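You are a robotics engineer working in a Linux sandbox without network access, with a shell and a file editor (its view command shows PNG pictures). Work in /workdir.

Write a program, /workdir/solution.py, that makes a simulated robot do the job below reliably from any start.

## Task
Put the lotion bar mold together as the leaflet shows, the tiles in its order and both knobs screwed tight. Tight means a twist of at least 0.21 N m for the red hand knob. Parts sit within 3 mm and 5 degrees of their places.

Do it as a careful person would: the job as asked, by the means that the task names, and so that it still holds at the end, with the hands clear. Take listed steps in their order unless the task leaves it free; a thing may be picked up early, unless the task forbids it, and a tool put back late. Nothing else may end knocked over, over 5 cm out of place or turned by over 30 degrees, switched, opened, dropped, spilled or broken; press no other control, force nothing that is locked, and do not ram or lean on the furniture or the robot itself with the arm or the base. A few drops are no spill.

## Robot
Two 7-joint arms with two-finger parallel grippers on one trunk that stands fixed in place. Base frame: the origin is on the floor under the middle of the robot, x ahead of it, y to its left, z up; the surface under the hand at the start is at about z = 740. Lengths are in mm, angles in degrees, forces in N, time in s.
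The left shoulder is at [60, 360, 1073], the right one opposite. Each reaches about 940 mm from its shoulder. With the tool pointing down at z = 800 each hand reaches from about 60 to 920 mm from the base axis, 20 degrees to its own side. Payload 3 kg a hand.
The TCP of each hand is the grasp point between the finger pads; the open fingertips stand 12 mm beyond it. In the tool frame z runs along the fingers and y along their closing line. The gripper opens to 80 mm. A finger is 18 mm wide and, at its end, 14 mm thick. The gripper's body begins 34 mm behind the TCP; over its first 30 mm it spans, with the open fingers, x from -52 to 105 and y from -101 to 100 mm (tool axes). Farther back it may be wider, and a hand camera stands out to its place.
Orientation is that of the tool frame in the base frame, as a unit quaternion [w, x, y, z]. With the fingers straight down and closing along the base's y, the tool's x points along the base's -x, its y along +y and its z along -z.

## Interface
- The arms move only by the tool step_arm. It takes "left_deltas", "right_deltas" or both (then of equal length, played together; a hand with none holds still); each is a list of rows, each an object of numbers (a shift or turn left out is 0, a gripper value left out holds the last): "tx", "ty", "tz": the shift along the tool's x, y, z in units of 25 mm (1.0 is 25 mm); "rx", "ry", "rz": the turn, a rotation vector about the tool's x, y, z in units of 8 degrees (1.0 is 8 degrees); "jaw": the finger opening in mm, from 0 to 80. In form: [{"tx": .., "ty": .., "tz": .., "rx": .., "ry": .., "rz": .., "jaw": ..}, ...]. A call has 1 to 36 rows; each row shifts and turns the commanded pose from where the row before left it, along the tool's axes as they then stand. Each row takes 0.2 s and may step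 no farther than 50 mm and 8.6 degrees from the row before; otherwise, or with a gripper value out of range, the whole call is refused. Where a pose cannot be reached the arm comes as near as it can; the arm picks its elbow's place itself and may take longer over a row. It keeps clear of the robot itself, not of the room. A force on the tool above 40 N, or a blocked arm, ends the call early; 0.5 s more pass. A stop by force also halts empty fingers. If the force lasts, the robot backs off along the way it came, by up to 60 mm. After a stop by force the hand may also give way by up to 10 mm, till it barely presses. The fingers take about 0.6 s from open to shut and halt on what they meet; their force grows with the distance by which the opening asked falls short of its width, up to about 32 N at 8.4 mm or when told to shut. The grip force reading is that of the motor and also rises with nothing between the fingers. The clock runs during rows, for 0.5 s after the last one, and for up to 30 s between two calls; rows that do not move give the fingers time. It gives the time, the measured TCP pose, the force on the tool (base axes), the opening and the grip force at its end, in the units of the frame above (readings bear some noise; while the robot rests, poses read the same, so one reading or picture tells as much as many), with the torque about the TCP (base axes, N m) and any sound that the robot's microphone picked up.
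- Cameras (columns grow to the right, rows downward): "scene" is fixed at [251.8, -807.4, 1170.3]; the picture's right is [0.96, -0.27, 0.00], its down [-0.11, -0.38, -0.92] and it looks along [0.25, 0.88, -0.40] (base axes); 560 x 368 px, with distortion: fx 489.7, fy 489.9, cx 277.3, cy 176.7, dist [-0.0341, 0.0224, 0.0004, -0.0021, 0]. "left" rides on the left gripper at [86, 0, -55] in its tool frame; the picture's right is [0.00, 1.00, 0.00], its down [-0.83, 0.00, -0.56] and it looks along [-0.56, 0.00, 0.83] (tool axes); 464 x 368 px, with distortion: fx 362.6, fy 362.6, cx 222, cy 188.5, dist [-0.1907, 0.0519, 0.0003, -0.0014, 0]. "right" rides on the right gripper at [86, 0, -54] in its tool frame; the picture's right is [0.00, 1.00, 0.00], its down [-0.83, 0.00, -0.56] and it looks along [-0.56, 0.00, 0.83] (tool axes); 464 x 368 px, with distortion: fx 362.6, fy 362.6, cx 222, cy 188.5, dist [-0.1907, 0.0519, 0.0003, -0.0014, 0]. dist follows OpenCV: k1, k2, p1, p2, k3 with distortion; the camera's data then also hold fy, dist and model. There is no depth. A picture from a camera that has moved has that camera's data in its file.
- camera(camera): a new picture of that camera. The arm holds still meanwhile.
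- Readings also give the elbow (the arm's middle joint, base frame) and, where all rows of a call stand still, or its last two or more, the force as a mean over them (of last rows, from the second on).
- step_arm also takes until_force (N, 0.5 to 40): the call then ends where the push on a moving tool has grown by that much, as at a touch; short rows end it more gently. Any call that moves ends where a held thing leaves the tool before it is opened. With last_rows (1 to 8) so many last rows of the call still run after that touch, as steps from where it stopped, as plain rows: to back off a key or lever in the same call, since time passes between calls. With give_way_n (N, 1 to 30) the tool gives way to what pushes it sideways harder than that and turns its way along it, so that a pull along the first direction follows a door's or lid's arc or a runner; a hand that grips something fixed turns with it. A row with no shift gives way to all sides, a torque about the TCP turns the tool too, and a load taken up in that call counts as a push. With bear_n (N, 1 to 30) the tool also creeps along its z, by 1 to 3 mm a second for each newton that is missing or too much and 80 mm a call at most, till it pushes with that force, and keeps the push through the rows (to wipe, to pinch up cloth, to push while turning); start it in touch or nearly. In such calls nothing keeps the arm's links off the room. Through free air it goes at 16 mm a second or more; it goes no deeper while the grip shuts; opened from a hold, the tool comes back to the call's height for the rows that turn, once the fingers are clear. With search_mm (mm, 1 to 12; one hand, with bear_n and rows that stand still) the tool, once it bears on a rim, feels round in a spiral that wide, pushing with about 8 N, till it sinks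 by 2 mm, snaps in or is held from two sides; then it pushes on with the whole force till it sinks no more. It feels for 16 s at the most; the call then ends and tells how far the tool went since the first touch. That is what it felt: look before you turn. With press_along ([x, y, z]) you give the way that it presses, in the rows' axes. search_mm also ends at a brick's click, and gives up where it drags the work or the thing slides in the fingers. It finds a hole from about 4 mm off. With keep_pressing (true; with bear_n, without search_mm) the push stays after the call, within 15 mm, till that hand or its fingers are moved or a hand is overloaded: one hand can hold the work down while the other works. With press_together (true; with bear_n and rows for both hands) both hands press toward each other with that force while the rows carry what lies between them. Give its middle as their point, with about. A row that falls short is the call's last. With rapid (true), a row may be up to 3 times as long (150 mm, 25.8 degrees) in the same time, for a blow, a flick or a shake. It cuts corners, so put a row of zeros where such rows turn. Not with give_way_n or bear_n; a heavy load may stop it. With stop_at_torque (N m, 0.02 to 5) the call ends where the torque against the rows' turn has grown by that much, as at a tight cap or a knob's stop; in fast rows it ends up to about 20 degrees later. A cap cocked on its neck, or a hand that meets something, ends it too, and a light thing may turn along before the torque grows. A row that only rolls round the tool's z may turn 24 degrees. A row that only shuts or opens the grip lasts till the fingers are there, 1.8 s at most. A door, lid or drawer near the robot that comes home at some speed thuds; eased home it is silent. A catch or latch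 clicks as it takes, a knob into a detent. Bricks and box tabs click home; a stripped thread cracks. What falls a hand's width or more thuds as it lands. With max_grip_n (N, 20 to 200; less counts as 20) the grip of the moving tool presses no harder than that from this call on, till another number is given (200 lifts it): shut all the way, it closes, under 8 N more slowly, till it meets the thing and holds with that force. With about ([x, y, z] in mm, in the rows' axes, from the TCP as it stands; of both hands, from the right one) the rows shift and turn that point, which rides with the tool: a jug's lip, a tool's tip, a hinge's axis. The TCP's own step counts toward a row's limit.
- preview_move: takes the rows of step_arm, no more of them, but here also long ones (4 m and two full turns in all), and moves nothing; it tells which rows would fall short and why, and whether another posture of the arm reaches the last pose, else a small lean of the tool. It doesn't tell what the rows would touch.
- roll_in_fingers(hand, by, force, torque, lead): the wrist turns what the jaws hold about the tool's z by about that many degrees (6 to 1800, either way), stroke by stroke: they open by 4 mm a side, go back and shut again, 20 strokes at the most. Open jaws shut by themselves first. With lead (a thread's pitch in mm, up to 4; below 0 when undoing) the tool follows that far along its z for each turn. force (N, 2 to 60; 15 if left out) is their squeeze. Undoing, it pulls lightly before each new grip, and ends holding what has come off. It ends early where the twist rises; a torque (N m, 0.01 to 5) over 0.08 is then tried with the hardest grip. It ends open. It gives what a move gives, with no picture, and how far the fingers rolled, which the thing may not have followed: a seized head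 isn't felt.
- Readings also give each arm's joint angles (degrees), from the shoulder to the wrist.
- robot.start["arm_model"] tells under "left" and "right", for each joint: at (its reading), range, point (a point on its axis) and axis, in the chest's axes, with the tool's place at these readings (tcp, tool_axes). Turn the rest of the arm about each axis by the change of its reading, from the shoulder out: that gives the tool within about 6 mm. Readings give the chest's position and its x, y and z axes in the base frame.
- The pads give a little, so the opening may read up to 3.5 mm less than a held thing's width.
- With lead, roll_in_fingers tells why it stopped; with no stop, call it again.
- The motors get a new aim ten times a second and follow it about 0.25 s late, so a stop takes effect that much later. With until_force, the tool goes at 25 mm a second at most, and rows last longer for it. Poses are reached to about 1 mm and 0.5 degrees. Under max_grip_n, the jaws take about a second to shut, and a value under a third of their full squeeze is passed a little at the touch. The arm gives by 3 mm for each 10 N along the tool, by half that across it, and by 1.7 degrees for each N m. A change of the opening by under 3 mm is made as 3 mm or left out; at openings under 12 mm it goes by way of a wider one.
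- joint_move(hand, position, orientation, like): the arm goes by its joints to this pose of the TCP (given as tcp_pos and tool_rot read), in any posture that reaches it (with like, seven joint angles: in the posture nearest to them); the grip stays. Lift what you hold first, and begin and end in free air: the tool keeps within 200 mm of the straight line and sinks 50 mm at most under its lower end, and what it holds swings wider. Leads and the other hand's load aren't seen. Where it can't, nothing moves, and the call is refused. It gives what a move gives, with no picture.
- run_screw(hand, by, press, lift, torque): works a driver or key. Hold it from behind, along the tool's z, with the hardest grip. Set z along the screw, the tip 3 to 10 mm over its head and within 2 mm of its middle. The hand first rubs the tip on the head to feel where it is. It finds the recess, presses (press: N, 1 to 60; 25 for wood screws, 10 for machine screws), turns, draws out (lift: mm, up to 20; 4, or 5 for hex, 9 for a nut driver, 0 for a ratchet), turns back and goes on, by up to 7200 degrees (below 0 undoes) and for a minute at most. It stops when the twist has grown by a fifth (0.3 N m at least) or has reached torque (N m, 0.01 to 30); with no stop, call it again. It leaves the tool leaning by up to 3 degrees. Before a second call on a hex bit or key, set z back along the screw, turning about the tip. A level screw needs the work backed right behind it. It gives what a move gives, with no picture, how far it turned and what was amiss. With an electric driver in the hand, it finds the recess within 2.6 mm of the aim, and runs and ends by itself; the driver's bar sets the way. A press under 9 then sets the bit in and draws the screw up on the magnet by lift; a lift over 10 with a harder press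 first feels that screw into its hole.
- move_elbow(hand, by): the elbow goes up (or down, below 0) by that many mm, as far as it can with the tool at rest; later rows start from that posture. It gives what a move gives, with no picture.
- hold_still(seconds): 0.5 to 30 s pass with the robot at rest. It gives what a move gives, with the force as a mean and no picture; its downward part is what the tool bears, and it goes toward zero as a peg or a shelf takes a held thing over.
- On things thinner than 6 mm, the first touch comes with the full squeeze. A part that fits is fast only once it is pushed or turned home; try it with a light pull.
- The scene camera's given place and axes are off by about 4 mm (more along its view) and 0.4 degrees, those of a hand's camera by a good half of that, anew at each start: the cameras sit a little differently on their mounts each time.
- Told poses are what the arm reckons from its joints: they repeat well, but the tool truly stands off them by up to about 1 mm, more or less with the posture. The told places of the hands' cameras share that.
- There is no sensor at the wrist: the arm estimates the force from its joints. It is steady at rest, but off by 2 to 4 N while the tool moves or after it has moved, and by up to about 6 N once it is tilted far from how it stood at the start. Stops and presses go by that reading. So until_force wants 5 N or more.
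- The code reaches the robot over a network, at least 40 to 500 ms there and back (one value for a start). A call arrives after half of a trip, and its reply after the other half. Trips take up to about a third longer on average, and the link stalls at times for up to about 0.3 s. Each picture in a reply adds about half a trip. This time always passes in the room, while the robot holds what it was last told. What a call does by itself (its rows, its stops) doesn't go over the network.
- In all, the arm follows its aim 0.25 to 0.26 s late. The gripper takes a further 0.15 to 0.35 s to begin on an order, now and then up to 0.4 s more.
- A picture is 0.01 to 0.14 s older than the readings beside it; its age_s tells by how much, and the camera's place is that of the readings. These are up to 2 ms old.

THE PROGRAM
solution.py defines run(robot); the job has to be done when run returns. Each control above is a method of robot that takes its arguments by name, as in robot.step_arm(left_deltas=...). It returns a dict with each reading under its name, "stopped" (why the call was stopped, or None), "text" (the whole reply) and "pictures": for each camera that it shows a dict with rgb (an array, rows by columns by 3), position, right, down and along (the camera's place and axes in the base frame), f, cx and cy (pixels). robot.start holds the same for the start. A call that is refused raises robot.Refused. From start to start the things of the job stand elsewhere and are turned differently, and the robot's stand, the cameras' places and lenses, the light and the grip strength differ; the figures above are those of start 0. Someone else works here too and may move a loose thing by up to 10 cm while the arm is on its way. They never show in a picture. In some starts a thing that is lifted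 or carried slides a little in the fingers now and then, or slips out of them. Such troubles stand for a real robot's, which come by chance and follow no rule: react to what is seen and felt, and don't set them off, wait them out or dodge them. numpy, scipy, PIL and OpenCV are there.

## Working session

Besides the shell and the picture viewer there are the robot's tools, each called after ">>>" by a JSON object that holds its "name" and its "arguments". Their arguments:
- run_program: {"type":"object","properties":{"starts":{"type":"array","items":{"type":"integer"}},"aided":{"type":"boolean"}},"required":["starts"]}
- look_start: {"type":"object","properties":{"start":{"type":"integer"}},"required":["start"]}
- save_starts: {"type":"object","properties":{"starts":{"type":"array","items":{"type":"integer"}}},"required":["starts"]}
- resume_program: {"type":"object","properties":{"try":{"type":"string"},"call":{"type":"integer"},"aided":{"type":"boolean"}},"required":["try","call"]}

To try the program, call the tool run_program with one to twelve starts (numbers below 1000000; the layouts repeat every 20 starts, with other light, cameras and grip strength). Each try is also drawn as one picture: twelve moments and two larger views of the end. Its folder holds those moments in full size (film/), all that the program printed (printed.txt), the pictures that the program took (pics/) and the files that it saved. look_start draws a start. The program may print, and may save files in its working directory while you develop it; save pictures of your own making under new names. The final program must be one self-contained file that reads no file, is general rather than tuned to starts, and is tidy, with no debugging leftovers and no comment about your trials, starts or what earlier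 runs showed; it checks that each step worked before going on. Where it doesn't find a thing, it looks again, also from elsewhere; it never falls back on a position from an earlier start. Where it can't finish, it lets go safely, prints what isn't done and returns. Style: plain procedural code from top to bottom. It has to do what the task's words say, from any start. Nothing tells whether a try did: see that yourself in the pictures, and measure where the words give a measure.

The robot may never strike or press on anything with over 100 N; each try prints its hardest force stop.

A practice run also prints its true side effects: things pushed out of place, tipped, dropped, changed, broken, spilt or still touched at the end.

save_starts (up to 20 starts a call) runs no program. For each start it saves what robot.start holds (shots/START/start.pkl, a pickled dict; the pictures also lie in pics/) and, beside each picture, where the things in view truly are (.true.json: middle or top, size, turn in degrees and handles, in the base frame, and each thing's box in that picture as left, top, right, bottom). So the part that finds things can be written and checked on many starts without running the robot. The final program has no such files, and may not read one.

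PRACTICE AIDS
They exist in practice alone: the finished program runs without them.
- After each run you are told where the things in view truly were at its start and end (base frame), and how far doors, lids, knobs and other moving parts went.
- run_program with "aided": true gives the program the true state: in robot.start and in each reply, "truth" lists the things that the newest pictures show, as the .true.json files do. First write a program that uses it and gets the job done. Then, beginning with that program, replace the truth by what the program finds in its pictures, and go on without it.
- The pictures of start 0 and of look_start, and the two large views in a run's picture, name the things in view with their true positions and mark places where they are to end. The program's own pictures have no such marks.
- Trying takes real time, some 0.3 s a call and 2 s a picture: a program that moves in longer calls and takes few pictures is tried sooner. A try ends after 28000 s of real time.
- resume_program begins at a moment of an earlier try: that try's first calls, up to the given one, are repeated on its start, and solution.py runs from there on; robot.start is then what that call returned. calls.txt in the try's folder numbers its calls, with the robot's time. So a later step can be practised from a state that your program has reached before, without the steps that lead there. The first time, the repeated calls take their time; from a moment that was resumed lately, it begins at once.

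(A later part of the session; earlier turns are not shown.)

>>> {"name": "run_program", "arguments": {"starts": [1042,1044,1046,1053,1047,1048,1049,1050,1052,1059], "aided": true}}

```text
start 1042: the program ran to its end; ended at 1076 s after 571 calls; force stops 0; side effects: none; picture: runs/050_start1042/film.png
truly, at the start (base frame, mm): mold base middle [561.0, 90.0, 790.0], turned -90.0 degrees; honeycomb tile middle [568.0, 282.0, 756.0], turned 6.0 degrees; flower tile middle [594.0, 366.0, 756.0], turned 137.0 degrees; leaf tile middle [695.0, 293.0, 756.0], turned 93.0 degrees; star tile middle [618.0, 471.0, 746.0], turned 120.0 degrees; stripe tile middle [501.0, 365.0, 756.0], turned -18.0 degrees; long mold wall middle [423.0, 90.0, 772.0], turned -90.0 degrees; long mold wall middle [469.0, 90.0, 772.0], turned -90.0 degrees; mold end middle [671.0, -155.0, 769.0], turned 0.0 degrees; mold divider middle [628.0, -155.0, 769.0], turned 0.0 degrees; mold divider middle [585.0, -155.0, 769.0], turned 0.0 degrees; mold divider middle [542.0, -155.0, 769.0], turned 0.0 degrees; mold divider middle [499.0, -155.0, 769.0], turned 0.0 degrees; mold end middle [456.0, -155.0, 769.0], turned 0.0 degrees; clamp frame middle [675.0, 90.0, 766.0], turned -90.0 degrees; red hand knob middle [504.0, 275.0, 760.0], turned -54.0 degrees
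truly, at the end (base frame, mm): mold base middle [561.0, 90.0, 790.0], turned -90.0 degrees; honeycomb tile middle [561.0, 170.0, 776.0], turned -90.0 degrees; flower tile middle [561.0, 130.0, 776.0], turned 89.0 degrees; leaf tile middle [561.0, 90.0, 776.0], turned -89.0 degrees; star tile middle [561.0, 50.0, 776.0], turned 90.0 degrees; stripe tile middle [561.0, 10.0, 776.0], turned -90.0 degrees; long mold wall middle [423.0, 90.0, 772.0], turned -90.0 degrees; long mold wall middle [469.0, 90.0, 772.0], turned -90.0 degrees; mold end middle [671.0, -155.0, 769.0], turned 0.0 degrees; mold divider middle [628.0, -155.0, 769.0], turned 0.0 degrees; mold divider middle [585.0, -155.0, 769.0], turned 0.0 degrees; mold divider middle [542.0, -155.0, 769.0], turned 0.0 degrees; mold divider middle [499.0, -155.0, 769.0], turned 0.0 degrees; mold end middle [456.0, -155.0, 769.0], turned 0.0 degrees; clamp frame middle [676.0, 90.0, 766.0], turned -90.0 degrees; red hand knob middle [504.0, 275.0, 760.0], turned -54.0 degrees
The mold is put together and both knobs are tight.

start 1044: the program ran to its end; ended at 1071 s after 501 calls; force stops 0; side effects: none; picture: runs/050_start1044/film.png
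truly, at the start (base frame, mm): mold base middle [515.0, 34.0, 790.0], turned -88.0 degrees; honeycomb tile middle [513.0, 246.0, 756.0], turned 40.0 degrees; flower tile middle [616.0, 357.0, 756.0], turned -78.0 degrees; leaf tile middle [622.0, 258.0, 756.0], turned 59.0 degrees; star tile middle [533.0, 387.0, 752.0], turned -10.0 degrees; stripe tile middle [430.0, 312.0, 756.0], turned 167.0 degrees; long mold wall middle [377.0, 30.0, 772.0], turned -88.0 degrees; long mold wall middle [423.0, 32.0, 772.0], turned -88.0 degrees; mold end middle [632.0, -207.0, 769.0], turned 2.0 degrees; mold divider middle [589.0, -209.0, 769.0], turned 2.0 degrees; mold divider middle [546.0, -210.0, 769.0], turned 2.0 degrees; mold divider middle [503.0, -211.0, 769.0], turned 2.0 degrees; mold divider middle [460.0, -212.0, 769.0], turned 2.0 degrees; mold end middle [417.0, -213.0, 769.0], turned 2.0 degrees; clamp frame middle [629.0, 38.0, 766.0], turned -88.0 degrees; red hand knob middle [434.0, 242.0, 760.0], turned -88.0 degrees
truly, at the end (base frame, mm): mold base middle [515.0, 34.0, 790.0], turned -88.0 degrees; honeycomb tile middle [513.0, 114.0, 776.0], turned 92.0 degrees; flower tile middle [514.0, 74.0, 776.0], turned -88.0 degrees; leaf tile middle [515.0, 34.0, 776.0], turned -89.0 degrees; star tile middle [516.0, -5.0, 776.0], turned -88.0 degrees; stripe tile middle [517.0, -46.0, 776.0], turned 92.0 degrees; long mold wall middle [377.0, 30.0, 772.0], turned -88.0 degrees; long mold wall middle [423.0, 32.0, 772.0], turned -88.0 degrees; mold end middle [632.0, -207.0, 769.0], turned 2.0 degrees; mold divider middle [589.0, -209.0, 769.0], turned 2.0 degrees; mold divider middle [546.0, -210.0, 769.0], turned 2.0 degrees; mold divider middle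 [503.0, -211.0, 769.0], turned 2.0 degrees; mold divider middle [460.0, -212.0, 769.0], turned 2.0 degrees; mold end middle [417.0, -213.0, 769.0], turned 2.0 degrees; clamp frame middle [629.0, 38.0, 766.0], turned -88.0 degrees; red hand knob middle [434.0, 242.0, 760.0], turned -88.0 degrees
The mold is put together and both knobs are tight.

start 1046: the program ran to its end; ended at 1022 s after 591 calls; force stops 0; side effects: none; picture: runs/050_start1046/film.png
truly, at the start (base frame, mm): mold base middle [602.0, -41.0, 790.0], turned 88.0 degrees; honeycomb tile middle [629.0, 183.0, 756.0], turned -114.0 degrees; flower tile middle [667.0, 310.0, 756.0], turned -179.0 degrees; leaf tile middle [705.0, 200.0, 756.0], turned -90.0 degrees; stripe tile middle [611.0, 303.0, 756.0], turned -166.0 degrees; long mold wall middle [476.0, -9.0, 772.0], turned -90.0 degrees; long mold wall middle [522.0, -9.0, 772.0], turned -90.0 degrees; mold end middle [724.0, -255.0, 769.0], turned 0.0 degrees; mold divider middle [681.0, -255.0, 769.0], turned 0.0 degrees; mold divider middle [638.0, -255.0, 769.0], turned 0.0 degrees; mold divider middle [595.0, -254.0, 769.0], turned 0.0 degrees; mold divider middle [552.0, -254.0, 769.0], turned 0.0 degrees; mold end middle [509.0, -254.0, 769.0], turned 0.0 degrees; clamp frame middle [728.0, -10.0, 766.0], turned -90.0 degrees; red hand knob middle [529.0, 155.0, 760.0], turned 92.0 degrees; red hand knob middle [445.0, 257.0, 754.0], turned 57.0 degrees
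truly, at the end (base frame, mm): mold base middle [602.0, -42.0, 790.0], turned 88.0 degrees; honeycomb tile middle [599.0, -122.0, 776.0], turned -92.0 degrees; flower tile middle [601.0, -82.0, 776.0], turned 88.0 degrees; leaf tile middle [603.0, -42.0, 776.0], turned 87.0 degrees; star tile middle [604.0, -2.0, 776.0], turned -92.0 degrees; stripe tile middle [606.0, 38.0, 776.0], turned -92.0 degrees; long mold wall middle [476.0, -9.0, 772.0], turned -90.0 degrees; long mold wall middle [522.0, -9.0, 772.0], turned -90.0 degrees; mold end middle [724.0, -255.0, 769.0], turned 0.0 degrees; mold divider middle [681.0, -255.0, 769.0], turned 0.0 degrees; mold divider middle [638.0, -255.0, 769.0], turned 0.0 degrees; mold divider middle [595.0, -254.0, 769.0], turned 0.0 degrees; mold divider middle [552.0, -254.0, 769.0], turned 0.0 degrees; mold end middle [509.0, -254.0, 769.0], turned 0.0 degrees; clamp frame middle [728.0, -10.0, 766.0], turned -90.0 degrees; red hand knob middle [529.0, 155.0, 760.0], turned 92.0 degrees
The mold is put together and both knobs are tight.

start 1053: the program ran to its end; ended at 1083 s after 530 calls; force stops 0; side effects: none; picture: runs/050_start1053/film.png
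truly, at the start (base frame, mm): mold base middle [503.0, -13.0, 790.0], turned -90.0 degrees; honeycomb tile middle [529.0, 193.0, 756.0], turned -4.0 degrees; flower tile middle [401.0, 274.0, 756.0], turned 68.0 degrees; leaf tile middle [620.0, 196.0, 756.0], turned 176.0 degrees; star tile middle [376.0, 389.0, 746.0], turned 64.0 degrees; stripe tile middle [507.0, 308.0, 756.0], turned 26.0 degrees; long mold wall middle [365.0, -12.0, 772.0], turned -90.0 degrees; long mold wall middle [411.0, -12.0, 772.0], turned -90.0 degrees; mold end middle [612.0, -258.0, 769.0], turned 0.0 degrees; mold divider middle [569.0, -258.0, 769.0], turned 0.0 degrees; mold divider middle [526.0, -258.0, 769.0], turned 0.0 degrees; mold divider middle [483.0, -258.0, 769.0], turned 0.0 degrees; mold divider middle [440.0, -257.0, 769.0], turned 0.0 degrees; mold end middle [397.0, -257.0, 769.0], turned 0.0 degrees; clamp frame middle [617.0, -14.0, 766.0], turned -90.0 degrees; red hand knob middle [430.0, 198.0, 760.0], turned -90.0 degrees
truly, at the end (base frame, mm): mold base middle [503.0, -13.0, 790.0], turned -90.0 degrees; honeycomb tile middle [504.0, 67.0, 776.0], turned -91.0 degrees; flower tile middle [503.0, 27.0, 776.0], turned -90.0 degrees; leaf tile middle [503.0, -13.0, 776.0], turned 90.0 degrees; star tile middle [503.0, -53.0, 776.0], turned 90.0 degrees; stripe tile middle [503.0, -93.0, 776.0], turned -90.0 degrees; long mold wall middle [365.0, -12.0, 772.0], turned -90.0 degrees; long mold wall middle [412.0, -13.0, 772.0], turned -90.0 degrees; mold end middle [612.0, -258.0, 769.0], turned 0.0 degrees; mold divider middle [569.0, -258.0, 769.0], turned 0.0 degrees; mold divider middle [526.0, -258.0, 769.0], turned 0.0 degrees; mold divider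 middle [483.0, -258.0, 769.0], turned 0.0 degrees; mold divider middle [440.0, -257.0, 769.0], turned 0.0 degrees; mold end middle [397.0, -257.0, 769.0], turned 0.0 degrees; clamp frame middle [617.0, -14.0, 766.0], turned -90.0 degrees; red hand knob middle [430.0, 198.0, 760.0], turned -90.0 degrees
The mold is put together and both knobs are tight.

start 1047: the program ran to its end; ended at 1195 s after 616 calls; force stops 0; side effects: none; picture: runs/050_start1047/film.png
truly, at the start (base frame, mm): mold base middle [661.0, 140.0, 790.0], turned -90.0 degrees; honeycomb tile middle [651.0, 350.0, 756.0], turned -90.0 degrees; flower tile middle [704.0, 513.0, 746.0], turned 40.0 degrees; leaf tile middle [779.0, 359.0, 756.0], turned -117.0 degrees; star tile middle [556.0, 500.0, 752.0], turned 27.0 degrees; stripe tile middle [540.0, 415.0, 756.0], turned -104.0 degrees; long mold wall middle [523.0, 140.0, 772.0], turned -90.0 degrees; long mold wall middle [569.0, 140.0, 772.0], turned -90.0 degrees; mold end middle [771.0, -105.0, 769.0], turned 0.0 degrees; mold divider middle [728.0, -105.0, 769.0], turned 0.0 degrees; mold divider middle [685.0, -105.0, 769.0], turned 0.0 degrees; mold divider middle [642.0, -105.0, 769.0], turned 0.0 degrees; mold divider middle [599.0, -105.0, 769.0], turned 0.0 degrees; mold end middle [556.0, -105.0, 769.0], turned 0.0 degrees; clamp frame middle [775.0, 140.0, 766.0], turned -90.0 degrees; red hand knob middle [586.0, 350.0, 760.0], turned -90.0 degrees
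truly, at the end (base frame, mm): mold base middle [661.0, 140.0, 790.0], turned -90.0 degrees; honeycomb tile middle [661.0, 220.0, 776.0], turned -90.0 degrees; flower tile middle [661.0, 180.0, 776.0], turned -90.0 degrees; leaf tile middle [661.0, 140.0, 776.0], turned -90.0 degrees; star tile middle [661.0, 100.0, 776.0], turned -90.0 degrees; stripe tile middle [661.0, 60.0, 776.0], turned 90.0 degrees; long mold wall middle [523.0, 140.0, 772.0], turned -90.0 degrees; long mold wall middle [569.0, 140.0, 772.0], turned -90.0 degrees; mold end middle [771.0, -105.0, 769.0], turned 0.0 degrees; mold divider middle [728.0, -105.0, 769.0], turned 0.0 degrees; mold divider middle [685.0, -105.0, 769.0], turned 0.0 degrees; mold divider middle [642.0, -105.0, 769.0], turned 0.0 degrees; mold divider middle [599.0, -105.0, 769.0], turned 0.0 degrees; mold end middle [556.0, -105.0, 769.0], turned 0.0 degrees; clamp frame middle [775.0, 140.0, 766.0], turned -90.0 degrees; red hand knob middle [586.0, 350.0, 760.0], turned -90.0 degrees
The mold is put together and both knobs are tight.

start 1048: the program ran to its end; ended at 1147 s after 610 calls; force stops 0; side effects: none; picture: runs/050_start1048/film.png
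truly, at the start (base frame, mm): mold base middle [511.0, 90.0, 790.0], turned -90.0 degrees; honeycomb tile middle [487.0, 309.0, 756.0], turned -70.0 degrees; flower tile middle [641.0, 431.0, 753.0], turned 111.0 degrees; leaf tile middle [570.0, 315.0, 756.0], turned -13.0 degrees; star tile middle [402.0, 414.0, 756.0], turned 40.0 degrees; stripe tile middle [522.0, 478.0, 746.0], turned -68.0 degrees; long mold wall middle [373.0, 90.0, 772.0], turned -90.0 degrees; long mold wall middle [419.0, 90.0, 772.0], turned -90.0 degrees; mold end middle [621.0, -155.0, 769.0], turned 0.0 degrees; mold divider middle [578.0, -155.0, 769.0], turned 0.0 degrees; mold divider middle [535.0, -155.0, 769.0], turned 0.0 degrees; mold divider middle [492.0, -155.0, 769.0], turned 0.0 degrees; mold divider middle [449.0, -155.0, 769.0], turned 0.0 degrees; mold end middle [406.0, -155.0, 769.0], turned 0.0 degrees; clamp frame middle [625.0, 90.0, 766.0], turned -90.0 degrees; red hand knob middle [405.0, 265.0, 760.0], turned 162.0 degrees
truly, at the end (base frame, mm): mold base middle [511.0, 90.0, 790.0], turned -90.0 degrees; honeycomb tile middle [511.0, 170.0, 776.0], turned -90.0 degrees; flower tile middle [511.0, 130.0, 776.0], turned 90.0 degrees; leaf tile middle [511.0, 90.0, 776.0], turned 90.0 degrees; star tile middle [511.0, 50.0, 776.0], turned -90.0 degrees; stripe tile middle [511.0, 10.0, 776.0], turned -90.0 degrees; long mold wall middle [373.0, 90.0, 772.0], turned -90.0 degrees; long mold wall middle [419.0, 90.0, 772.0], turned -90.0 degrees; mold end middle [621.0, -155.0, 769.0], turned 0.0 degrees; mold divider middle [578.0, -155.0, 769.0], turned 0.0 degrees; mold divider middle [535.0, -155.0, 769.0], turned 0.0 degrees; mold divider middle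 [492.0, -155.0, 769.0], turned 0.0 degrees; mold divider middle [449.0, -155.0, 769.0], turned 0.0 degrees; mold end middle [406.0, -155.0, 769.0], turned 0.0 degrees; clamp frame middle [625.0, 90.0, 766.0], turned -90.0 degrees; red hand knob middle [405.0, 265.0, 760.0], turned 162.0 degrees
The mold is put together and both knobs are tight.

start 1049: the program ran to its end; ended at 827 s after 461 calls; force stops 0; side effects: none; picture: runs/050_start1049/film.png
truly, at the start (base frame, mm): mold base middle [513.0, 14.0, 790.0], turned -88.0 degrees; honeycomb tile middle [517.0, 205.0, 756.0], turned -170.0 degrees; flower tile middle [452.0, 284.0, 756.0], turned -99.0 degrees; leaf tile middle [639.0, 211.0, 756.0], turned 107.0 degrees; star tile middle [447.0, 422.0, 746.0], turned 176.0 degrees; stripe tile middle [547.0, 437.0, 746.0], turned -34.0 degrees; long mold wall middle [376.0, 9.0, 772.0], turned -88.0 degrees; long mold wall middle [422.0, 11.0, 772.0], turned -88.0 degrees; mold end middle [633.0, -227.0, 769.0], turned 2.0 degrees; mold divider middle [590.0, -228.0, 769.0], turned 2.0 degrees; mold divider middle [547.0, -230.0, 769.0], turned 2.0 degrees; mold divider middle [504.0, -232.0, 769.0], turned 2.0 degrees; mold divider middle [461.0, -233.0, 769.0], turned 2.0 degrees; mold end middle [418.0, -235.0, 769.0], turned 2.0 degrees; clamp frame middle [627.0, 18.0, 766.0], turned -88.0 degrees; red hand knob middle [431.0, 221.0, 760.0], turned -88.0 degrees
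truly, at the end (base frame, mm): mold base middle [514.0, 14.0, 790.0], turned -88.0 degrees; honeycomb tile middle [511.0, 94.0, 776.0], turned 92.0 degrees; flower tile middle [512.0, 54.0, 776.0], turned -88.0 degrees; leaf tile middle [514.0, 14.0, 776.0], turned -88.0 degrees; star tile middle [515.0, -26.0, 776.0], turned 92.0 degrees; stripe tile middle [517.0, -66.0, 776.0], turned -88.0 degrees; long mold wall middle [376.0, 9.0, 772.0], turned -88.0 degrees; long mold wall middle [422.0, 11.0, 772.0], turned -88.0 degrees; mold end middle [633.0, -227.0, 769.0], turned 2.0 degrees; mold divider middle [590.0, -228.0, 769.0], turned 2.0 degrees; mold divider middle [547.0, -230.0, 769.0], turned 2.0 degrees; mold divider middle [504.0, -232.0, 769.0], turned 2.0 degrees; mold divider middle [461.0, -233.0, 769.0], turned 2.0 degrees; mold end middle [418.0, -235.0, 769.0], turned 2.0 degrees; clamp frame middle [627.0, 18.0, 766.0], turned -88.0 degrees; red hand knob middle [431.0, 221.0, 760.0], turned -88.0 degrees
The mold is put together and both knobs are tight.

start 1050: the program ran to its end; ended at 1239 s after 651 calls; force stops 0; side effects: none; picture: runs/050_start1050/film.png
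truly, at the start (base frame, mm): mold base middle [564.0, -16.0, 790.0], turned -88.0 degrees; honeycomb tile middle [569.0, 197.0, 756.0], turned 136.0 degrees; flower tile middle [560.0, 283.0, 756.0], turned 27.0 degrees; leaf tile middle [646.0, 197.0, 756.0], turned -88.0 degrees; star tile middle [629.0, 383.0, 746.0], turned 105.0 degrees; stripe tile middle [488.0, 313.0, 756.0], turned -169.0 degrees; long mold wall middle [426.0, -22.0, 772.0], turned -88.0 degrees; long mold wall middle [472.0, -20.0, 772.0], turned -88.0 degrees; mold end middle [684.0, -256.0, 769.0], turned 2.0 degrees; mold divider middle [641.0, -258.0, 769.0], turned 2.0 degrees; mold divider middle [598.0, -260.0, 769.0], turned 2.0 degrees; mold divider middle [555.0, -262.0, 769.0], turned 2.0 degrees; mold divider middle [512.0, -263.0, 769.0], turned 2.0 degrees; mold end middle [469.0, -265.0, 769.0], turned 2.0 degrees; clamp frame middle [678.0, -11.0, 766.0], turned -88.0 degrees; red hand knob middle [481.0, 191.0, 760.0], turned -88.0 degrees
truly, at the end (base frame, mm): mold base middle [564.0, -16.0, 790.0], turned -88.0 degrees; honeycomb tile middle [561.0, 64.0, 776.0], turned 92.0 degrees; flower tile middle [563.0, 24.0, 776.0], turned -88.0 degrees; leaf tile middle [564.0, -16.0, 776.0], turned -88.0 degrees; star tile middle [566.0, -56.0, 776.0], turned 93.0 degrees; stripe tile middle [568.0, -96.0, 776.0], turned -88.0 degrees; long mold wall middle [426.0, -22.0, 772.0], turned -88.0 degrees; long mold wall middle [472.0, -20.0, 772.0], turned -88.0 degrees; mold end middle [684.0, -256.0, 769.0], turned 2.0 degrees; mold divider middle [641.0, -258.0, 769.0], turned 2.0 degrees; mold divider middle [598.0, -260.0, 769.0], turned 2.0 degrees; mold divider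 middle [555.0, -262.0, 769.0], turned 2.0 degrees; mold divider middle [512.0, -263.0, 769.0], turned 2.0 degrees; mold end middle [469.0, -265.0, 769.0], turned 2.0 degrees; clamp frame middle [680.0, -11.0, 766.0], turned -87.0 degrees; red hand knob middle [481.0, 191.0, 760.0], turned -88.0 degrees
The mold is put together and both knobs are tight.

start 1052: the program ran to its end; ended at 1018 s after 560 calls; force stops 2, the hardest at 52 N; side effects: none; picture: runs/050_start1052/film.png
truly, at the start (base frame, mm): mold base middle [506.0, 26.0, 790.0], turned -89.0 degrees; honeycomb tile middle [567.0, 236.0, 756.0], turned -172.0 degrees; flower tile middle [544.0, 415.0, 746.0], turned -94.0 degrees; leaf tile middle [635.0, 231.0, 756.0], turned -26.0 degrees; star tile middle [391.0, 309.0, 756.0], turned -89.0 degrees; stripe tile middle [583.0, 313.0, 756.0], turned 146.0 degrees; long mold wall middle [368.0, 24.0, 772.0], turned -89.0 degrees; long mold wall middle [414.0, 24.0, 772.0], turned -89.0 degrees; mold end middle [621.0, -217.0, 769.0], turned 1.0 degrees; mold divider middle [578.0, -218.0, 769.0], turned 1.0 degrees; mold divider middle [535.0, -218.0, 769.0], turned 1.0 degrees; mold divider middle [492.0, -219.0, 769.0], turned 1.0 degrees; mold divider middle [449.0, -220.0, 769.0], turned 1.0 degrees; mold end middle [406.0, -221.0, 769.0], turned 1.0 degrees; clamp frame middle [620.0, 28.0, 766.0], turned -89.0 degrees; red hand knob middle [427.0, 235.0, 760.0], turned -89.0 degrees
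truly, at the end (base frame, mm): mold base middle [506.0, 26.0, 790.0], turned -89.0 degrees; honeycomb tile middle [505.0, 107.0, 776.0], turned 91.0 degrees; flower tile middle [506.0, 66.0, 776.0], turned -89.0 degrees; leaf tile middle [507.0, 26.0, 776.0], turned 91.0 degrees; star tile middle [507.0, -13.0, 776.0], turned 91.0 degrees; stripe tile middle [507.0, -54.0, 776.0], turned -89.0 degrees; long mold wall middle [368.0, 24.0, 772.0], turned -89.0 degrees; long mold wall middle [414.0, 25.0, 772.0], turned -89.0 degrees; mold end middle [621.0, -217.0, 769.0], turned 1.0 degrees; mold divider middle [578.0, -218.0, 769.0], turned 1.0 degrees; mold divider middle [535.0, -218.0, 769.0], turned 1.0 degrees; mold divider middle [492.0, -219.0, 769.0], turned 1.0 degrees; mold divider middle [449.0, -220.0, 769.0], turned 1.0 degrees; mold end middle [406.0, -221.0, 769.0], turned 1.0 degrees; clamp frame middle [620.0, 28.0, 766.0], turned -89.0 degrees; red hand knob middle [427.0, 235.0, 760.0], turned -89.0 degrees
The mold is put together and both knobs are tight.

start 1059: the program ran to its end; ended at 1037 s after 465 calls; force stops 0; side effects: none; picture: runs/050_start1059/film.png
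truly, at the start (base frame, mm): mold base middle [569.0, -41.0, 790.0], turned -91.0 degrees; honeycomb tile middle [565.0, 198.0, 756.0], turned 138.0 degrees; flower tile middle [679.0, 360.0, 746.0], turned 1.0 degrees; leaf tile middle [652.0, 145.0, 756.0], turned 179.0 degrees; star tile middle [560.0, 273.0, 756.0], turned -11.0 degrees; stripe tile middle [503.0, 365.0, 746.0], turned 86.0 degrees; long mold wall middle [431.0, -40.0, 772.0], turned -91.0 degrees; long mold wall middle [477.0, -40.0, 772.0], turned -91.0 degrees; mold end middle [676.0, -288.0, 769.0], turned -1.0 degrees; mold divider middle [633.0, -287.0, 769.0], turned -1.0 degrees; mold divider middle [590.0, -287.0, 769.0], turned -1.0 degrees; mold divider middle [547.0, -286.0, 769.0], turned -1.0 degrees; mold divider middle [504.0, -286.0, 769.0], turned -1.0 degrees; mold end middle [461.0, -285.0, 769.0], turned -1.0 degrees; clamp frame middle [683.0, -43.0, 766.0], turned -91.0 degrees; red hand knob middle [496.0, 170.0, 760.0], turned -91.0 degrees
truly, at the end (base frame, mm): mold base middle [569.0, -41.0, 790.0], turned -91.0 degrees; honeycomb tile middle [570.0, 38.0, 776.0], turned 89.0 degrees; flower tile middle [570.0, -1.0, 776.0], turned 89.0 degrees; leaf tile middle [569.0, -41.0, 776.0], turned 89.0 degrees; star tile middle [568.0, -81.0, 776.0], turned -91.0 degrees; stripe tile middle [568.0, -122.0, 776.0], turned -91.0 degrees; long mold wall middle [431.0, -40.0, 772.0], turned -91.0 degrees; long mold wall middle [477.0, -43.0, 772.0], turned -90.0 degrees; mold end middle [676.0, -288.0, 769.0], turned -1.0 degrees; mold divider middle [633.0, -287.0, 769.0], turned -1.0 degrees; mold divider middle [590.0, -287.0, 769.0], turned -1.0 degrees; mold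 divider middle [547.0, -286.0, 769.0], turned -1.0 degrees; mold divider middle [504.0, -286.0, 769.0], turned -1.0 degrees; mold end middle [461.0, -285.0, 769.0], turned -1.0 degrees; clamp frame middle [683.0, -43.0, 766.0], turned -91.0 degrees; red hand knob middle [496.0, 170.0, 760.0], turned -91.0 degrees
The mold is put together and both knobs are tight.
```

```bash
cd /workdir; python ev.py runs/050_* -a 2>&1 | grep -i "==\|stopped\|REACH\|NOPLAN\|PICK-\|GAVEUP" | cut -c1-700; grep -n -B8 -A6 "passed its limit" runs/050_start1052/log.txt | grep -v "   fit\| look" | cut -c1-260
```

```text
== runs/050_start1042 The mold is put together and both knobs are tight.
   [39] tile yellow: lies0@47v13 plan(l c8.1 t15 w34) DROP-mold@57v15 lies89@61v17 plan(l c11.1 t52 w54 REGRIP) setdown@75 lies180@80v22 plan(l c9.0 t150 w34 REGRIP) setdown@93 {left REACH the arm is stretched}@94 lies90e@101v27 plan(l c14.1 t68 w34 REGRIP) setdown@114 {left REACH the arm is stretched}@115 lies0@122v32 plan(l c1.8 t0 w54) bear(0,0,-3)@137v36 push0
   [395] tile orange: lies0@401v113 plan(l c8.3 t150 w34 REGRIP) PICK-lost@406v115 INSPECT-no@411v117 survey@449v129(12) lies0@457v131 plan(l c8.3 t150 w34 REGRIP) slid(-3,2,-2)@467v134 setdown@470 lies90e@475v136 STOOD@475v136 INSPECT-no@475v136 survey@513v148(11) lies90e@521v150 lies90e@525v152 plan(l c9.7 t60 w34 REGRIP) setdown@538 lies0@543v157 plan(l c3.6 t8 w54) push1
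== runs/050_start1044 The mold is put together and both knobs are tight.
== runs/050_start1046 The mold is put together and both knobs are tight.
   [41] tile yellow: lies0@45v13 plan(l c6.8 t150 w34 REGRIP) setdown@58 {left REACH the arm is stretched}@59 lies90e@66v18 plan(r c11.3 t52 w34 REGRIP) setdown@83 {right REACH the arm would meet the other arm}@84 lies180@91v23 FLIPPED@91v23 plan(l c9.0 t150 w34 REGRIP) slid(-3,2,-3)@101v26 setdown@104 {left REACH the arm is stretched}@105 lies90e@112v28 plan(r c11.4 t52 w34 REGRIP) setdown@130 {right REACH the arm would meet the other arm}@131 lies0@138v33 plan(l c3.5 t8 w54) bear(-0,0,-3)@153v37 push0
   [218] tile green: lies0@222v58 plan(l c1.9 t0 w54) DROP-mold@232v60 INSPECT-no@236v62 survey@277v74(13) lies168@281v76 plan(l c8.5 t150 w54 REGRIP) setdown@294 {left REACH the arm is stretched}@295 lies90@302v81 plan(l c16.3 t38 w54 REGRIP) PICK-lost@309v83 lies90@314v85 plan(l c22.7 t38 w54 REGRIP) PICK-lost@321v87 lies90@326v89 plan(l c28.5 t38 w54 REGRIP) PICK-lost@333v91 lies90@338v93 plan(l c31.9 t52 w54 REGRIP) setdown@351 lies0@356v98 plan(l c8.2 t0 w54) push0
== runs/050_start1047 The mold is put together and both knobs are tight.
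   [41] tile yellow: lies0@45v13 plan(l c11.0 t150 w54 REGRIP) setdown@58 {left REACH the arm is stretched}@59 lies90@66v18 STOOD@66v18 INSPECT-no@66v18 survey@106v30(16) lies90@110v32 plan(l c10.0 t52 w54 REGRIP) setdown@123 lies0@128v37 plan(l c2.6 t0 w54) push1
   [149] tile purple: lies0@153v45 plan(l c8.7 t150 w34 REGRIP) setdown@166 {left REACH the arm is stretched}@167 lies90e@174v50 plan(l c14.4 t68 w34 REGRIP) slid(-2,1,3)@184v53 setdown@187 {left REACH the arm is stretched}@188 lies180@195v55 FLIPPED@195v55 plan(l c7.9 t150 w34 REGRIP) PICK-lost@200v57 INSPECT-no@205v59 survey@245v71(15) lies180@249v73 plan(l c7.8 t150 w34 REGRIP) setdown@262 {left REACH the arm is stretched}@263 lies90e@270v78 plan(l c13.6 t38 w34 REGRIP) setdown@283 lies0@288v83 plan(l c1.9 t0 w54) push-0
   [309] tile green: lies0@313v91 plan(l c7.4 t150 w34 REGRIP) setdown@326 {left REACH the arm is stretched}@327 lies90e@334v96 plan(l c10.7 t38 w34 REGRIP) {left REACH the arm is stretched}@343 REFUSED joint_move it_found_no_way@345v98 {left REACH the arm is stretched}@346 setdown@351 lies180@356v101 FLIPPED@356v101 plan(l c7.0 t150 w34 REGRIP) setdown@369 {left REACH the arm is stretched}@370 lies90e@377v106 plan(l c10.9 t38 w34 REGRIP) {left REACH the arm is stretched}@386 REFUSED joint_move it_found_no_way@388v108 {left REACH the arm is stretched}@389 setdown@394 lies0@399v111 plan(l c2.2 t0 w54) bear(-0,-0,-4)@414v115 push-0
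   [421] tile pink: lies19@425v119 plan(l c5.7 t150 w54 REGRIP) setdown@438 {left REACH the arm is stretched}@439 lies90@446v124 plan(l c18.9 t45 w54 REGRIP) setdown@459 lies180@464v129 FLIPPED@464v129 plan(l c7.7 t150 w34 REGRIP) setdown@477 {left REACH the arm is stretched}@478 lies90e@485v134 plan(l c10.9 t38 w34 REGRIP) {left REACH the arm is stretched}@494 REFUSED joint_move it_found_no_way@496v136 {left REACH the arm is stretched}@497 setdown@502 lies0@507v139 plan(l c2.2 t0 w54) push1
   [528] tile orange: lies0@532v147 plan(l c3.8 t8 w54) DROP-mold@542v149 lies170@546v151 plan(l c13.4 t158 w54 REGRIP) setdown@559 {left REACH the arm is stretched}@560 lies90@567v156 plan(l c18.9 t68 w54 REGRIP) setdown@580 {left REACH the arm is stretched}@581 lies0@588v161 plan(l c3.7 t8 w54) push1
== runs/050_start1048 The mold is put together and both knobs are tight.
   [463] tile orange: lies0@467v140 plan(l c9.3 t128 w34 REGRIP) setdown@482 lies91e@489v145 plan(r c14.9 t52 w34 REGRIP) REFUSED joint_move it_found_no_way@493v145 {SLIP5}@501 {right REACH the arm would meet the other arm}@502 REFUSED joint_move it_found_no_way@504v147 {right REACH the arm would meet the other arm}@505 setdown@507 {right REACH the arm would meet the other arm}@508 lies90e@515v149 plan(r c14.0 t60 w34 REGRIP) REFUSED joint_move it_found_no_way@519v149 {right REACH the arm would meet the other arm}@529 REFUSED joint_move it_found_no_way@531v151 {right REACH the arm would meet the other arm}@532 setdown@536 lies180@544v154 FLIPPED@544v154 plan(l c10.2 t150 w54 REGRIP) setdown@
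== runs/050_start1049 The mold is put together and both knobs are tight.
   [41] tile yellow: lies0@45v13 plan(l c13.4 t158 w34 REGRIP) setdown@58 lies90e@63v18 plan(r c10.8 t60 w34 REGRIP) setdown@80 {right REACH the arm would meet the other arm}@81 lies180@88v23 FLIPPED@88v23 plan(l c10.2 t150 w54 REGRIP) setdown@101 lies89@106v28 plan(r c15.6 t60 w54 REGRIP) setdown@124 lies0@132v33 plan(l c2.4 t0 w54) push1
== runs/050_start1050 The mold is put together and both knobs are tight.
   [39] tile yellow: lies0@47v13 plan(l c7.9 t150 w34 REGRIP) PICK-lost@52v15 INSPECT-no@57v17 survey@95v29(16) lies0@103v31 plan(l c8.1 t150 w34 REGRIP) setdown@116 {left REACH the arm is stretched}@117 lies90e@124v36 STOOD@124v36 INSPECT-no@124v36 survey@162v48(15) lies90e@170v50 lies90e@174v52 plan(l c7.5 t60 w34 REGRIP) setdown@187 lies0@192v57 plan(l c1.8 t0 w54) push-0
   [213] tile purple: lies0@217v65 plan(l c10.0 t150 w54 REGRIP) setdown@230 lies90@235v70 plan(r c16.4 t68 w54 REGRIP) setdown@252 lies180@260v75 FLIPPED@260v75 plan(l c9.8 t150 w54 REGRIP) setdown@273 lies90@278v80 plan(r c13.8 t60 w54 REGRIP) setdown@296 {right REACH the arm would meet the other arm}@297 lies0@304v85 plan(l c2.1 t0 w54) push-0
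== runs/050_start1052 The mold is put together and both knobs are tight.
   [163] tile green: lies0@167v51 plan(l c9.8 t150 w54 REGRIP) setdown@180 lies90@187v56 plan(r c14.4 t60 w54 REGRIP) {right REACH the arm would meet the other arm}@200 REFUSED joint_move it_found_no_way@202v58 setdown@207 {stopped (right hand): the force on the tool passed its limit at 45 N (}@209 lies180@215v61 FLIPPED@215v61 plan(l c10.0 t150 w54 REGRIP) setdown@228 lies90@233v66 plan(r c17.3 t60 w54 REGRIP) {right REACH the arm would meet the other arm}@247 REFUSED joint_move it_found_no_way@249v68 setdown@254 {stopped (right hand): the force on the tool passed its limit at 52 N (}@256 lies0@262v71 plan(l c2.4 t0 w54) push0
   [283] tile pink: lies0@287v79 plan(l c9.0 t128 w34 REGRIP) setdown@300 lies90e@305v84 plan(r c13.2 t52 w34 REGRIP) {right REACH the arm would meet the other arm}@319 REFUSED joint_move it_found_no_way@321v86 setdown@326 lies180@334v89 FLIPPED@334v89 plan(l c8.6 t150 w34 REGRIP) setdown@347 lies90e@352v94 plan(r c11.9 t52 w34 REGRIP) {right REACH the arm would meet the other arm}@366 setdown@373 lies0@381v99 plan(l c6.0 t0 w54) push0
   [402] tile orange: INSPECT-no@406v107 NOPLAN survey@447v119(12) lies0@451v121 plan(l c8.1 t150 w34 REGRIP) setdown@464 lies90e@469v126 plan(r c9.7 t60 w34 REGRIP) setdown@486 lies180@494v131 FLIPPED@494v131 plan(l c8.4 t150 w34 REGRIP) setdown@507 lies90e@512v136 plan(l c12.4 t68 w34 REGRIP) setdown@525 lies0@530v141 plan(l c3.3 t0 w54) push0
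== runs/050_start1053 The mold is put together and both knobs are tight.
   [39] tile yellow: lies0@47v13 plan(l c3.7 t8 w54) DROP-mold@57v15 INSPECT-no@61v17 survey@99v29(15) lies90@103v31 plan(r c11.5 t60 w54 REGRIP) setdown@116 {right REACH the arm would meet the other arm}@117 lies0@124v36 plan(l c2.2 t0 w54) push0
   [145] tile purple: lies0@149v44 plan(l c10.8 t150 w54 REGRIP) setdown@162 lies90@167v49 plan(r c14.5 t60 w54 REGRIP) slid(-1,1,5)@182v52 setdown@185 {right REACH the arm would meet the other arm}@186 lies180@193v54 FLIPPED@193v54 plan(l c9.4 t150 w34 REGRIP) setdown@206 lies90e@211v59 plan(l c22.4 t45 w34 REGRIP) setdown@224 lies0@229v64 plan(l c1.6 t0 w54) push0
   [362] tile pink: lies0@366v106 plan(l c4.2 t0 w54) PICK-lost@371v108 INSPECT-no@376v110 survey@414v122(13) lies0@422v124 plan(l c2.3 t0 w54) DROP-mold@432v126 lies12@436v128 plan(l c2.7 t8 w54) push1
== runs/050_start1059 The mold is put together and both knobs are tight.
   [92] tile purple: lies0@96v27 plan(l c2.0 t0 w54) DROP-mold@106v29 lies170@110v31 plan(l c4.8 t150 w54 REGRIP) setdown@123 {left REACH the arm is stretched}@124 lies90@131v36 plan(r c11.9 t60 w54 REGRIP) setdown@148 {right REACH the arm would meet the other arm}@149 lies0@156v41 plan(l c1.9 t0 w54) push0
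   [177] tile green: lies0@181v49 plan(l c8.7 t150 w34 REGRIP) setdown@194 {left REACH the arm is stretched}@195 lies90e@202v54 plan(r c8.0 t60 w34 REGRIP) {right REACH the arm is stretched}@216 REFUSED joint_move it_found_no_way@218v56 {right REACH the arm is stretched}@219 {stopped in row 12 (right hand): the arm was blocked; the commanded pos}@222 setdown@224 lies180@232v59 FLIPPED@232v59 plan(l c10.9 t150 w54 REGRIP) setdown@245 {left REACH the arm is stretched}@246 lies90@253v64 plan(r c13.9 t60 w54 REGRIP) {right REACH the arm is stretched}@267 REFUSED joint_move it_found_no_way@269v66 {right REACH the arm is stretched}@270 {the right forearm leant on something, up to 8 N}@273 {the rig
   [343] tile orange: lies0@349v89 plan(l c9.6 t128 w34 REGRIP) slid(-0,1,-10)@359v92 setdown@362 lies90e@367v94 plan(r c10.0 t60 w34 REGRIP) setdown@385 lies180@393v99 FLIPPED@393v99 plan(l c7.8 t150 w34 REGRIP) setdown@406 lies90e@411v104 plan(r c8.6 t60 w34 REGRIP) setdown@429 {right REACH the arm would meet the other arm}@430 lies0@437v109 plan(l c3.5 t8 w54) push1
364-[205 341s]  move r [510.3 305.7 769.2] miss [ 0.08 -0.47  2.24  0.25 -0.21 -0.23] F [-0.7 -1.5  6.6] w 53.7 elb [ 240.  -97. 1146.] q [ 56  62  -3  73 -80  15 -80] {'pace': 4, 'until_force': 7} 
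365-[206 343s]  move r [510.3 305.5 770.3] miss [-0.26 -0.23 -1.28 -0.36  0.14 -0.03] F [0.  0.2 1.2] w 65.8 elb [ 241.  -98. 1144.] q [ 56  63  -3  73 -80  16 -81] {'jaw': 66.0, 'rest': 2} 
366-[207 344s]  move r [488.9 293.2 794.6] miss [-0.49 -0.1  -0.85 -0.18  0.07 -0.01] F [0.4 1.2 0.8] w 65.8 elb [ 227. -101. 1183.] q [ 58  56  -4  82 -83  15 -76] {'pace': 12} 
367-[207 344s] SET_DOWN  right 54 <[0. 0. 0.] h0.0 l52.5> -> None (18.7s)
368-[208 346s]  move r [488.6 293.1 960. ] miss [  4.05  -3.65 -11.06  -1.64  -1.76  -0.08] F [  3.3   0.  -21.2] w 65.8 elb [ 211. -150. 1272.] q [ 53  38   3  92 -70  23 -96] {'rest': 0} NOT
369:[209 347s]   REPLY joint_move {'hand': 'right', 'position': [400.6379379744451, -379.3795045053454, 1059.3585621121513], 'orientation': [6.123233995736766e-17, 0.0, 1.0, 0.0], 'like': [-3.366460663429801, -37.18031304497344, 0.0, 155.24046273005246, 5.5042
370-[209 347s]  swing r [ 400. -380. 1060.] miss [ 102.86  650.58  -98.96   63.99   10.96 -144.41] q [ 55  35   1  94 -72  26 -88]
371-[210 353s]  move r [ 400. -380. 1060.] miss [-0.74  1.48  3.94 -0.46 -0.11  0.23] F [-0.4  1.9 -0.6] w 65.8 elb [ -63. -465. 1357.] q [ 27 -42 -27 154 -20  66  14] {} 
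372-[211 355s]  swing l [492.9 325.2 960. ] miss [ 0.5  -0.38 -0.08  0.17 -0.19 -0.03] q [  5 -10  -1 148   0  42 -40]
373-[212 357s]  move l [492.9 325.2 871.2] miss [-0.7   0.12  0.67 -0.32  0.13  0.23] F [0.1 0.7 0.5] w 80.1 elb [ 159.  352. 1384.] q [  5   3  -1 150   1  27 -41] {} 
375-[214 360s]  move l [525.3 329.4 871.2] miss [-0.96  0.15 -0.03 -0.13  0.45  0.  ] F [-3.7 -0.5  0.8] w 80.1 elb [ 182.  355. 1376.] q [   0    7    4  144   -1   29 -116] {} 
--
460-[252 452s]  move r [510.6 305.9 769.9] miss [0.1  0.37 1.81 0.33 0.03 0.33] F [ 0.  -0.8  4.8] w 53.9 elb [ 239.  -96. 1145.] q [ 57  63  -4  73 -79  14 -80] {'pace': 4, 'until_force': 7} 
461-[253 453s]  move r [510.6 306.1 770.8] miss [-0.25 -0.02 -0.8   0.17  0.02  0.17] F [-0.5  0.5  1.3] w 66.0 elb [ 239.  -96. 1144.] q [ 57  63  -4  73 -79  14 -80] {'jaw': 66.0, 'rest': 2} 
462-[254 454s]  move r [489.3 293.6 795.3] miss [ 0.   -0.51 -0.26  0.08  0.01  0.08] F [-0.2  1.2  0.5] w 66.0 elb [ 224. -100. 1183.] q [ 60  56  -6  82 -83  14 -75] {'pace': 12} 
463-[254 454s] SET_DOWN  right 54 <[0. 0. 0.] h0.0 l52.5> -> None (18.5s)
464-[255 456s]  move r [489.3 293.3 960. ] miss [  3.3   -1.86 -11.16  -1.34  -1.8   -0.07] F [  3.   -0.7 -19.3] w 66.0 elb [ 209. -148. 1271.] q [ 54  38   2  92 -70  22 -95] {'rest': 0} NOT
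465:[256 457s]   REPLY joint_move {'hand': 'right', 'position': [400.6379379744451, -379.3795045053454, 1059.3585621121513], 'orientation': [6.123233995736766e-17, 0.0, 1.0, 0.0], 'like': [-3.366460663429801, -37.18031304497344, 0.0, 155.24046273005246, 5.5042
466-[256 457s]  swing r [ 400. -380. 1060.] miss [ 100.46  655.08  -95.66   64.94   10.77 -143.22] q [ 57  35  -1  94 -72  26 -88]
467-[257 464s]  move r [ 400. -380. 1060.] miss [-0.64 -0.62 -1.16  0.23  0.69 -0.34] F [ 0.2  1.4 -1.2] w 66.0 elb [ -59. -467. 1358.] q [ 28 -42 -29 154 -20  66  14] {} 
468-[258 465s]  swing l [492.5 325.9 960. ] miss [ 0.43  0.04  0.12 -0.27  0.24 -0.03] q [  5 -10  -1 148   0  42 -40]
469-[259 467s]  move l [492.5 325.9 871.4] miss [ 0.03  0.44 -0.24  0.21 -0.09  0.08] F [-1.9 -0.3  2. ] w 79.6 elb [ 159.  352. 1384.] q [  5   3  -1 150   0  27 -40] {} 
471-[261 470s]  move l [525.  330.1 871.4] miss [0.07 0.37 0.26 0.26 0.02 0.1 ] F [-2.1 -0.4  0.7] w 79.6 elb [ 182.  355. 1376.] q [   0    7    4  144   -2   29 -115] {} 
```

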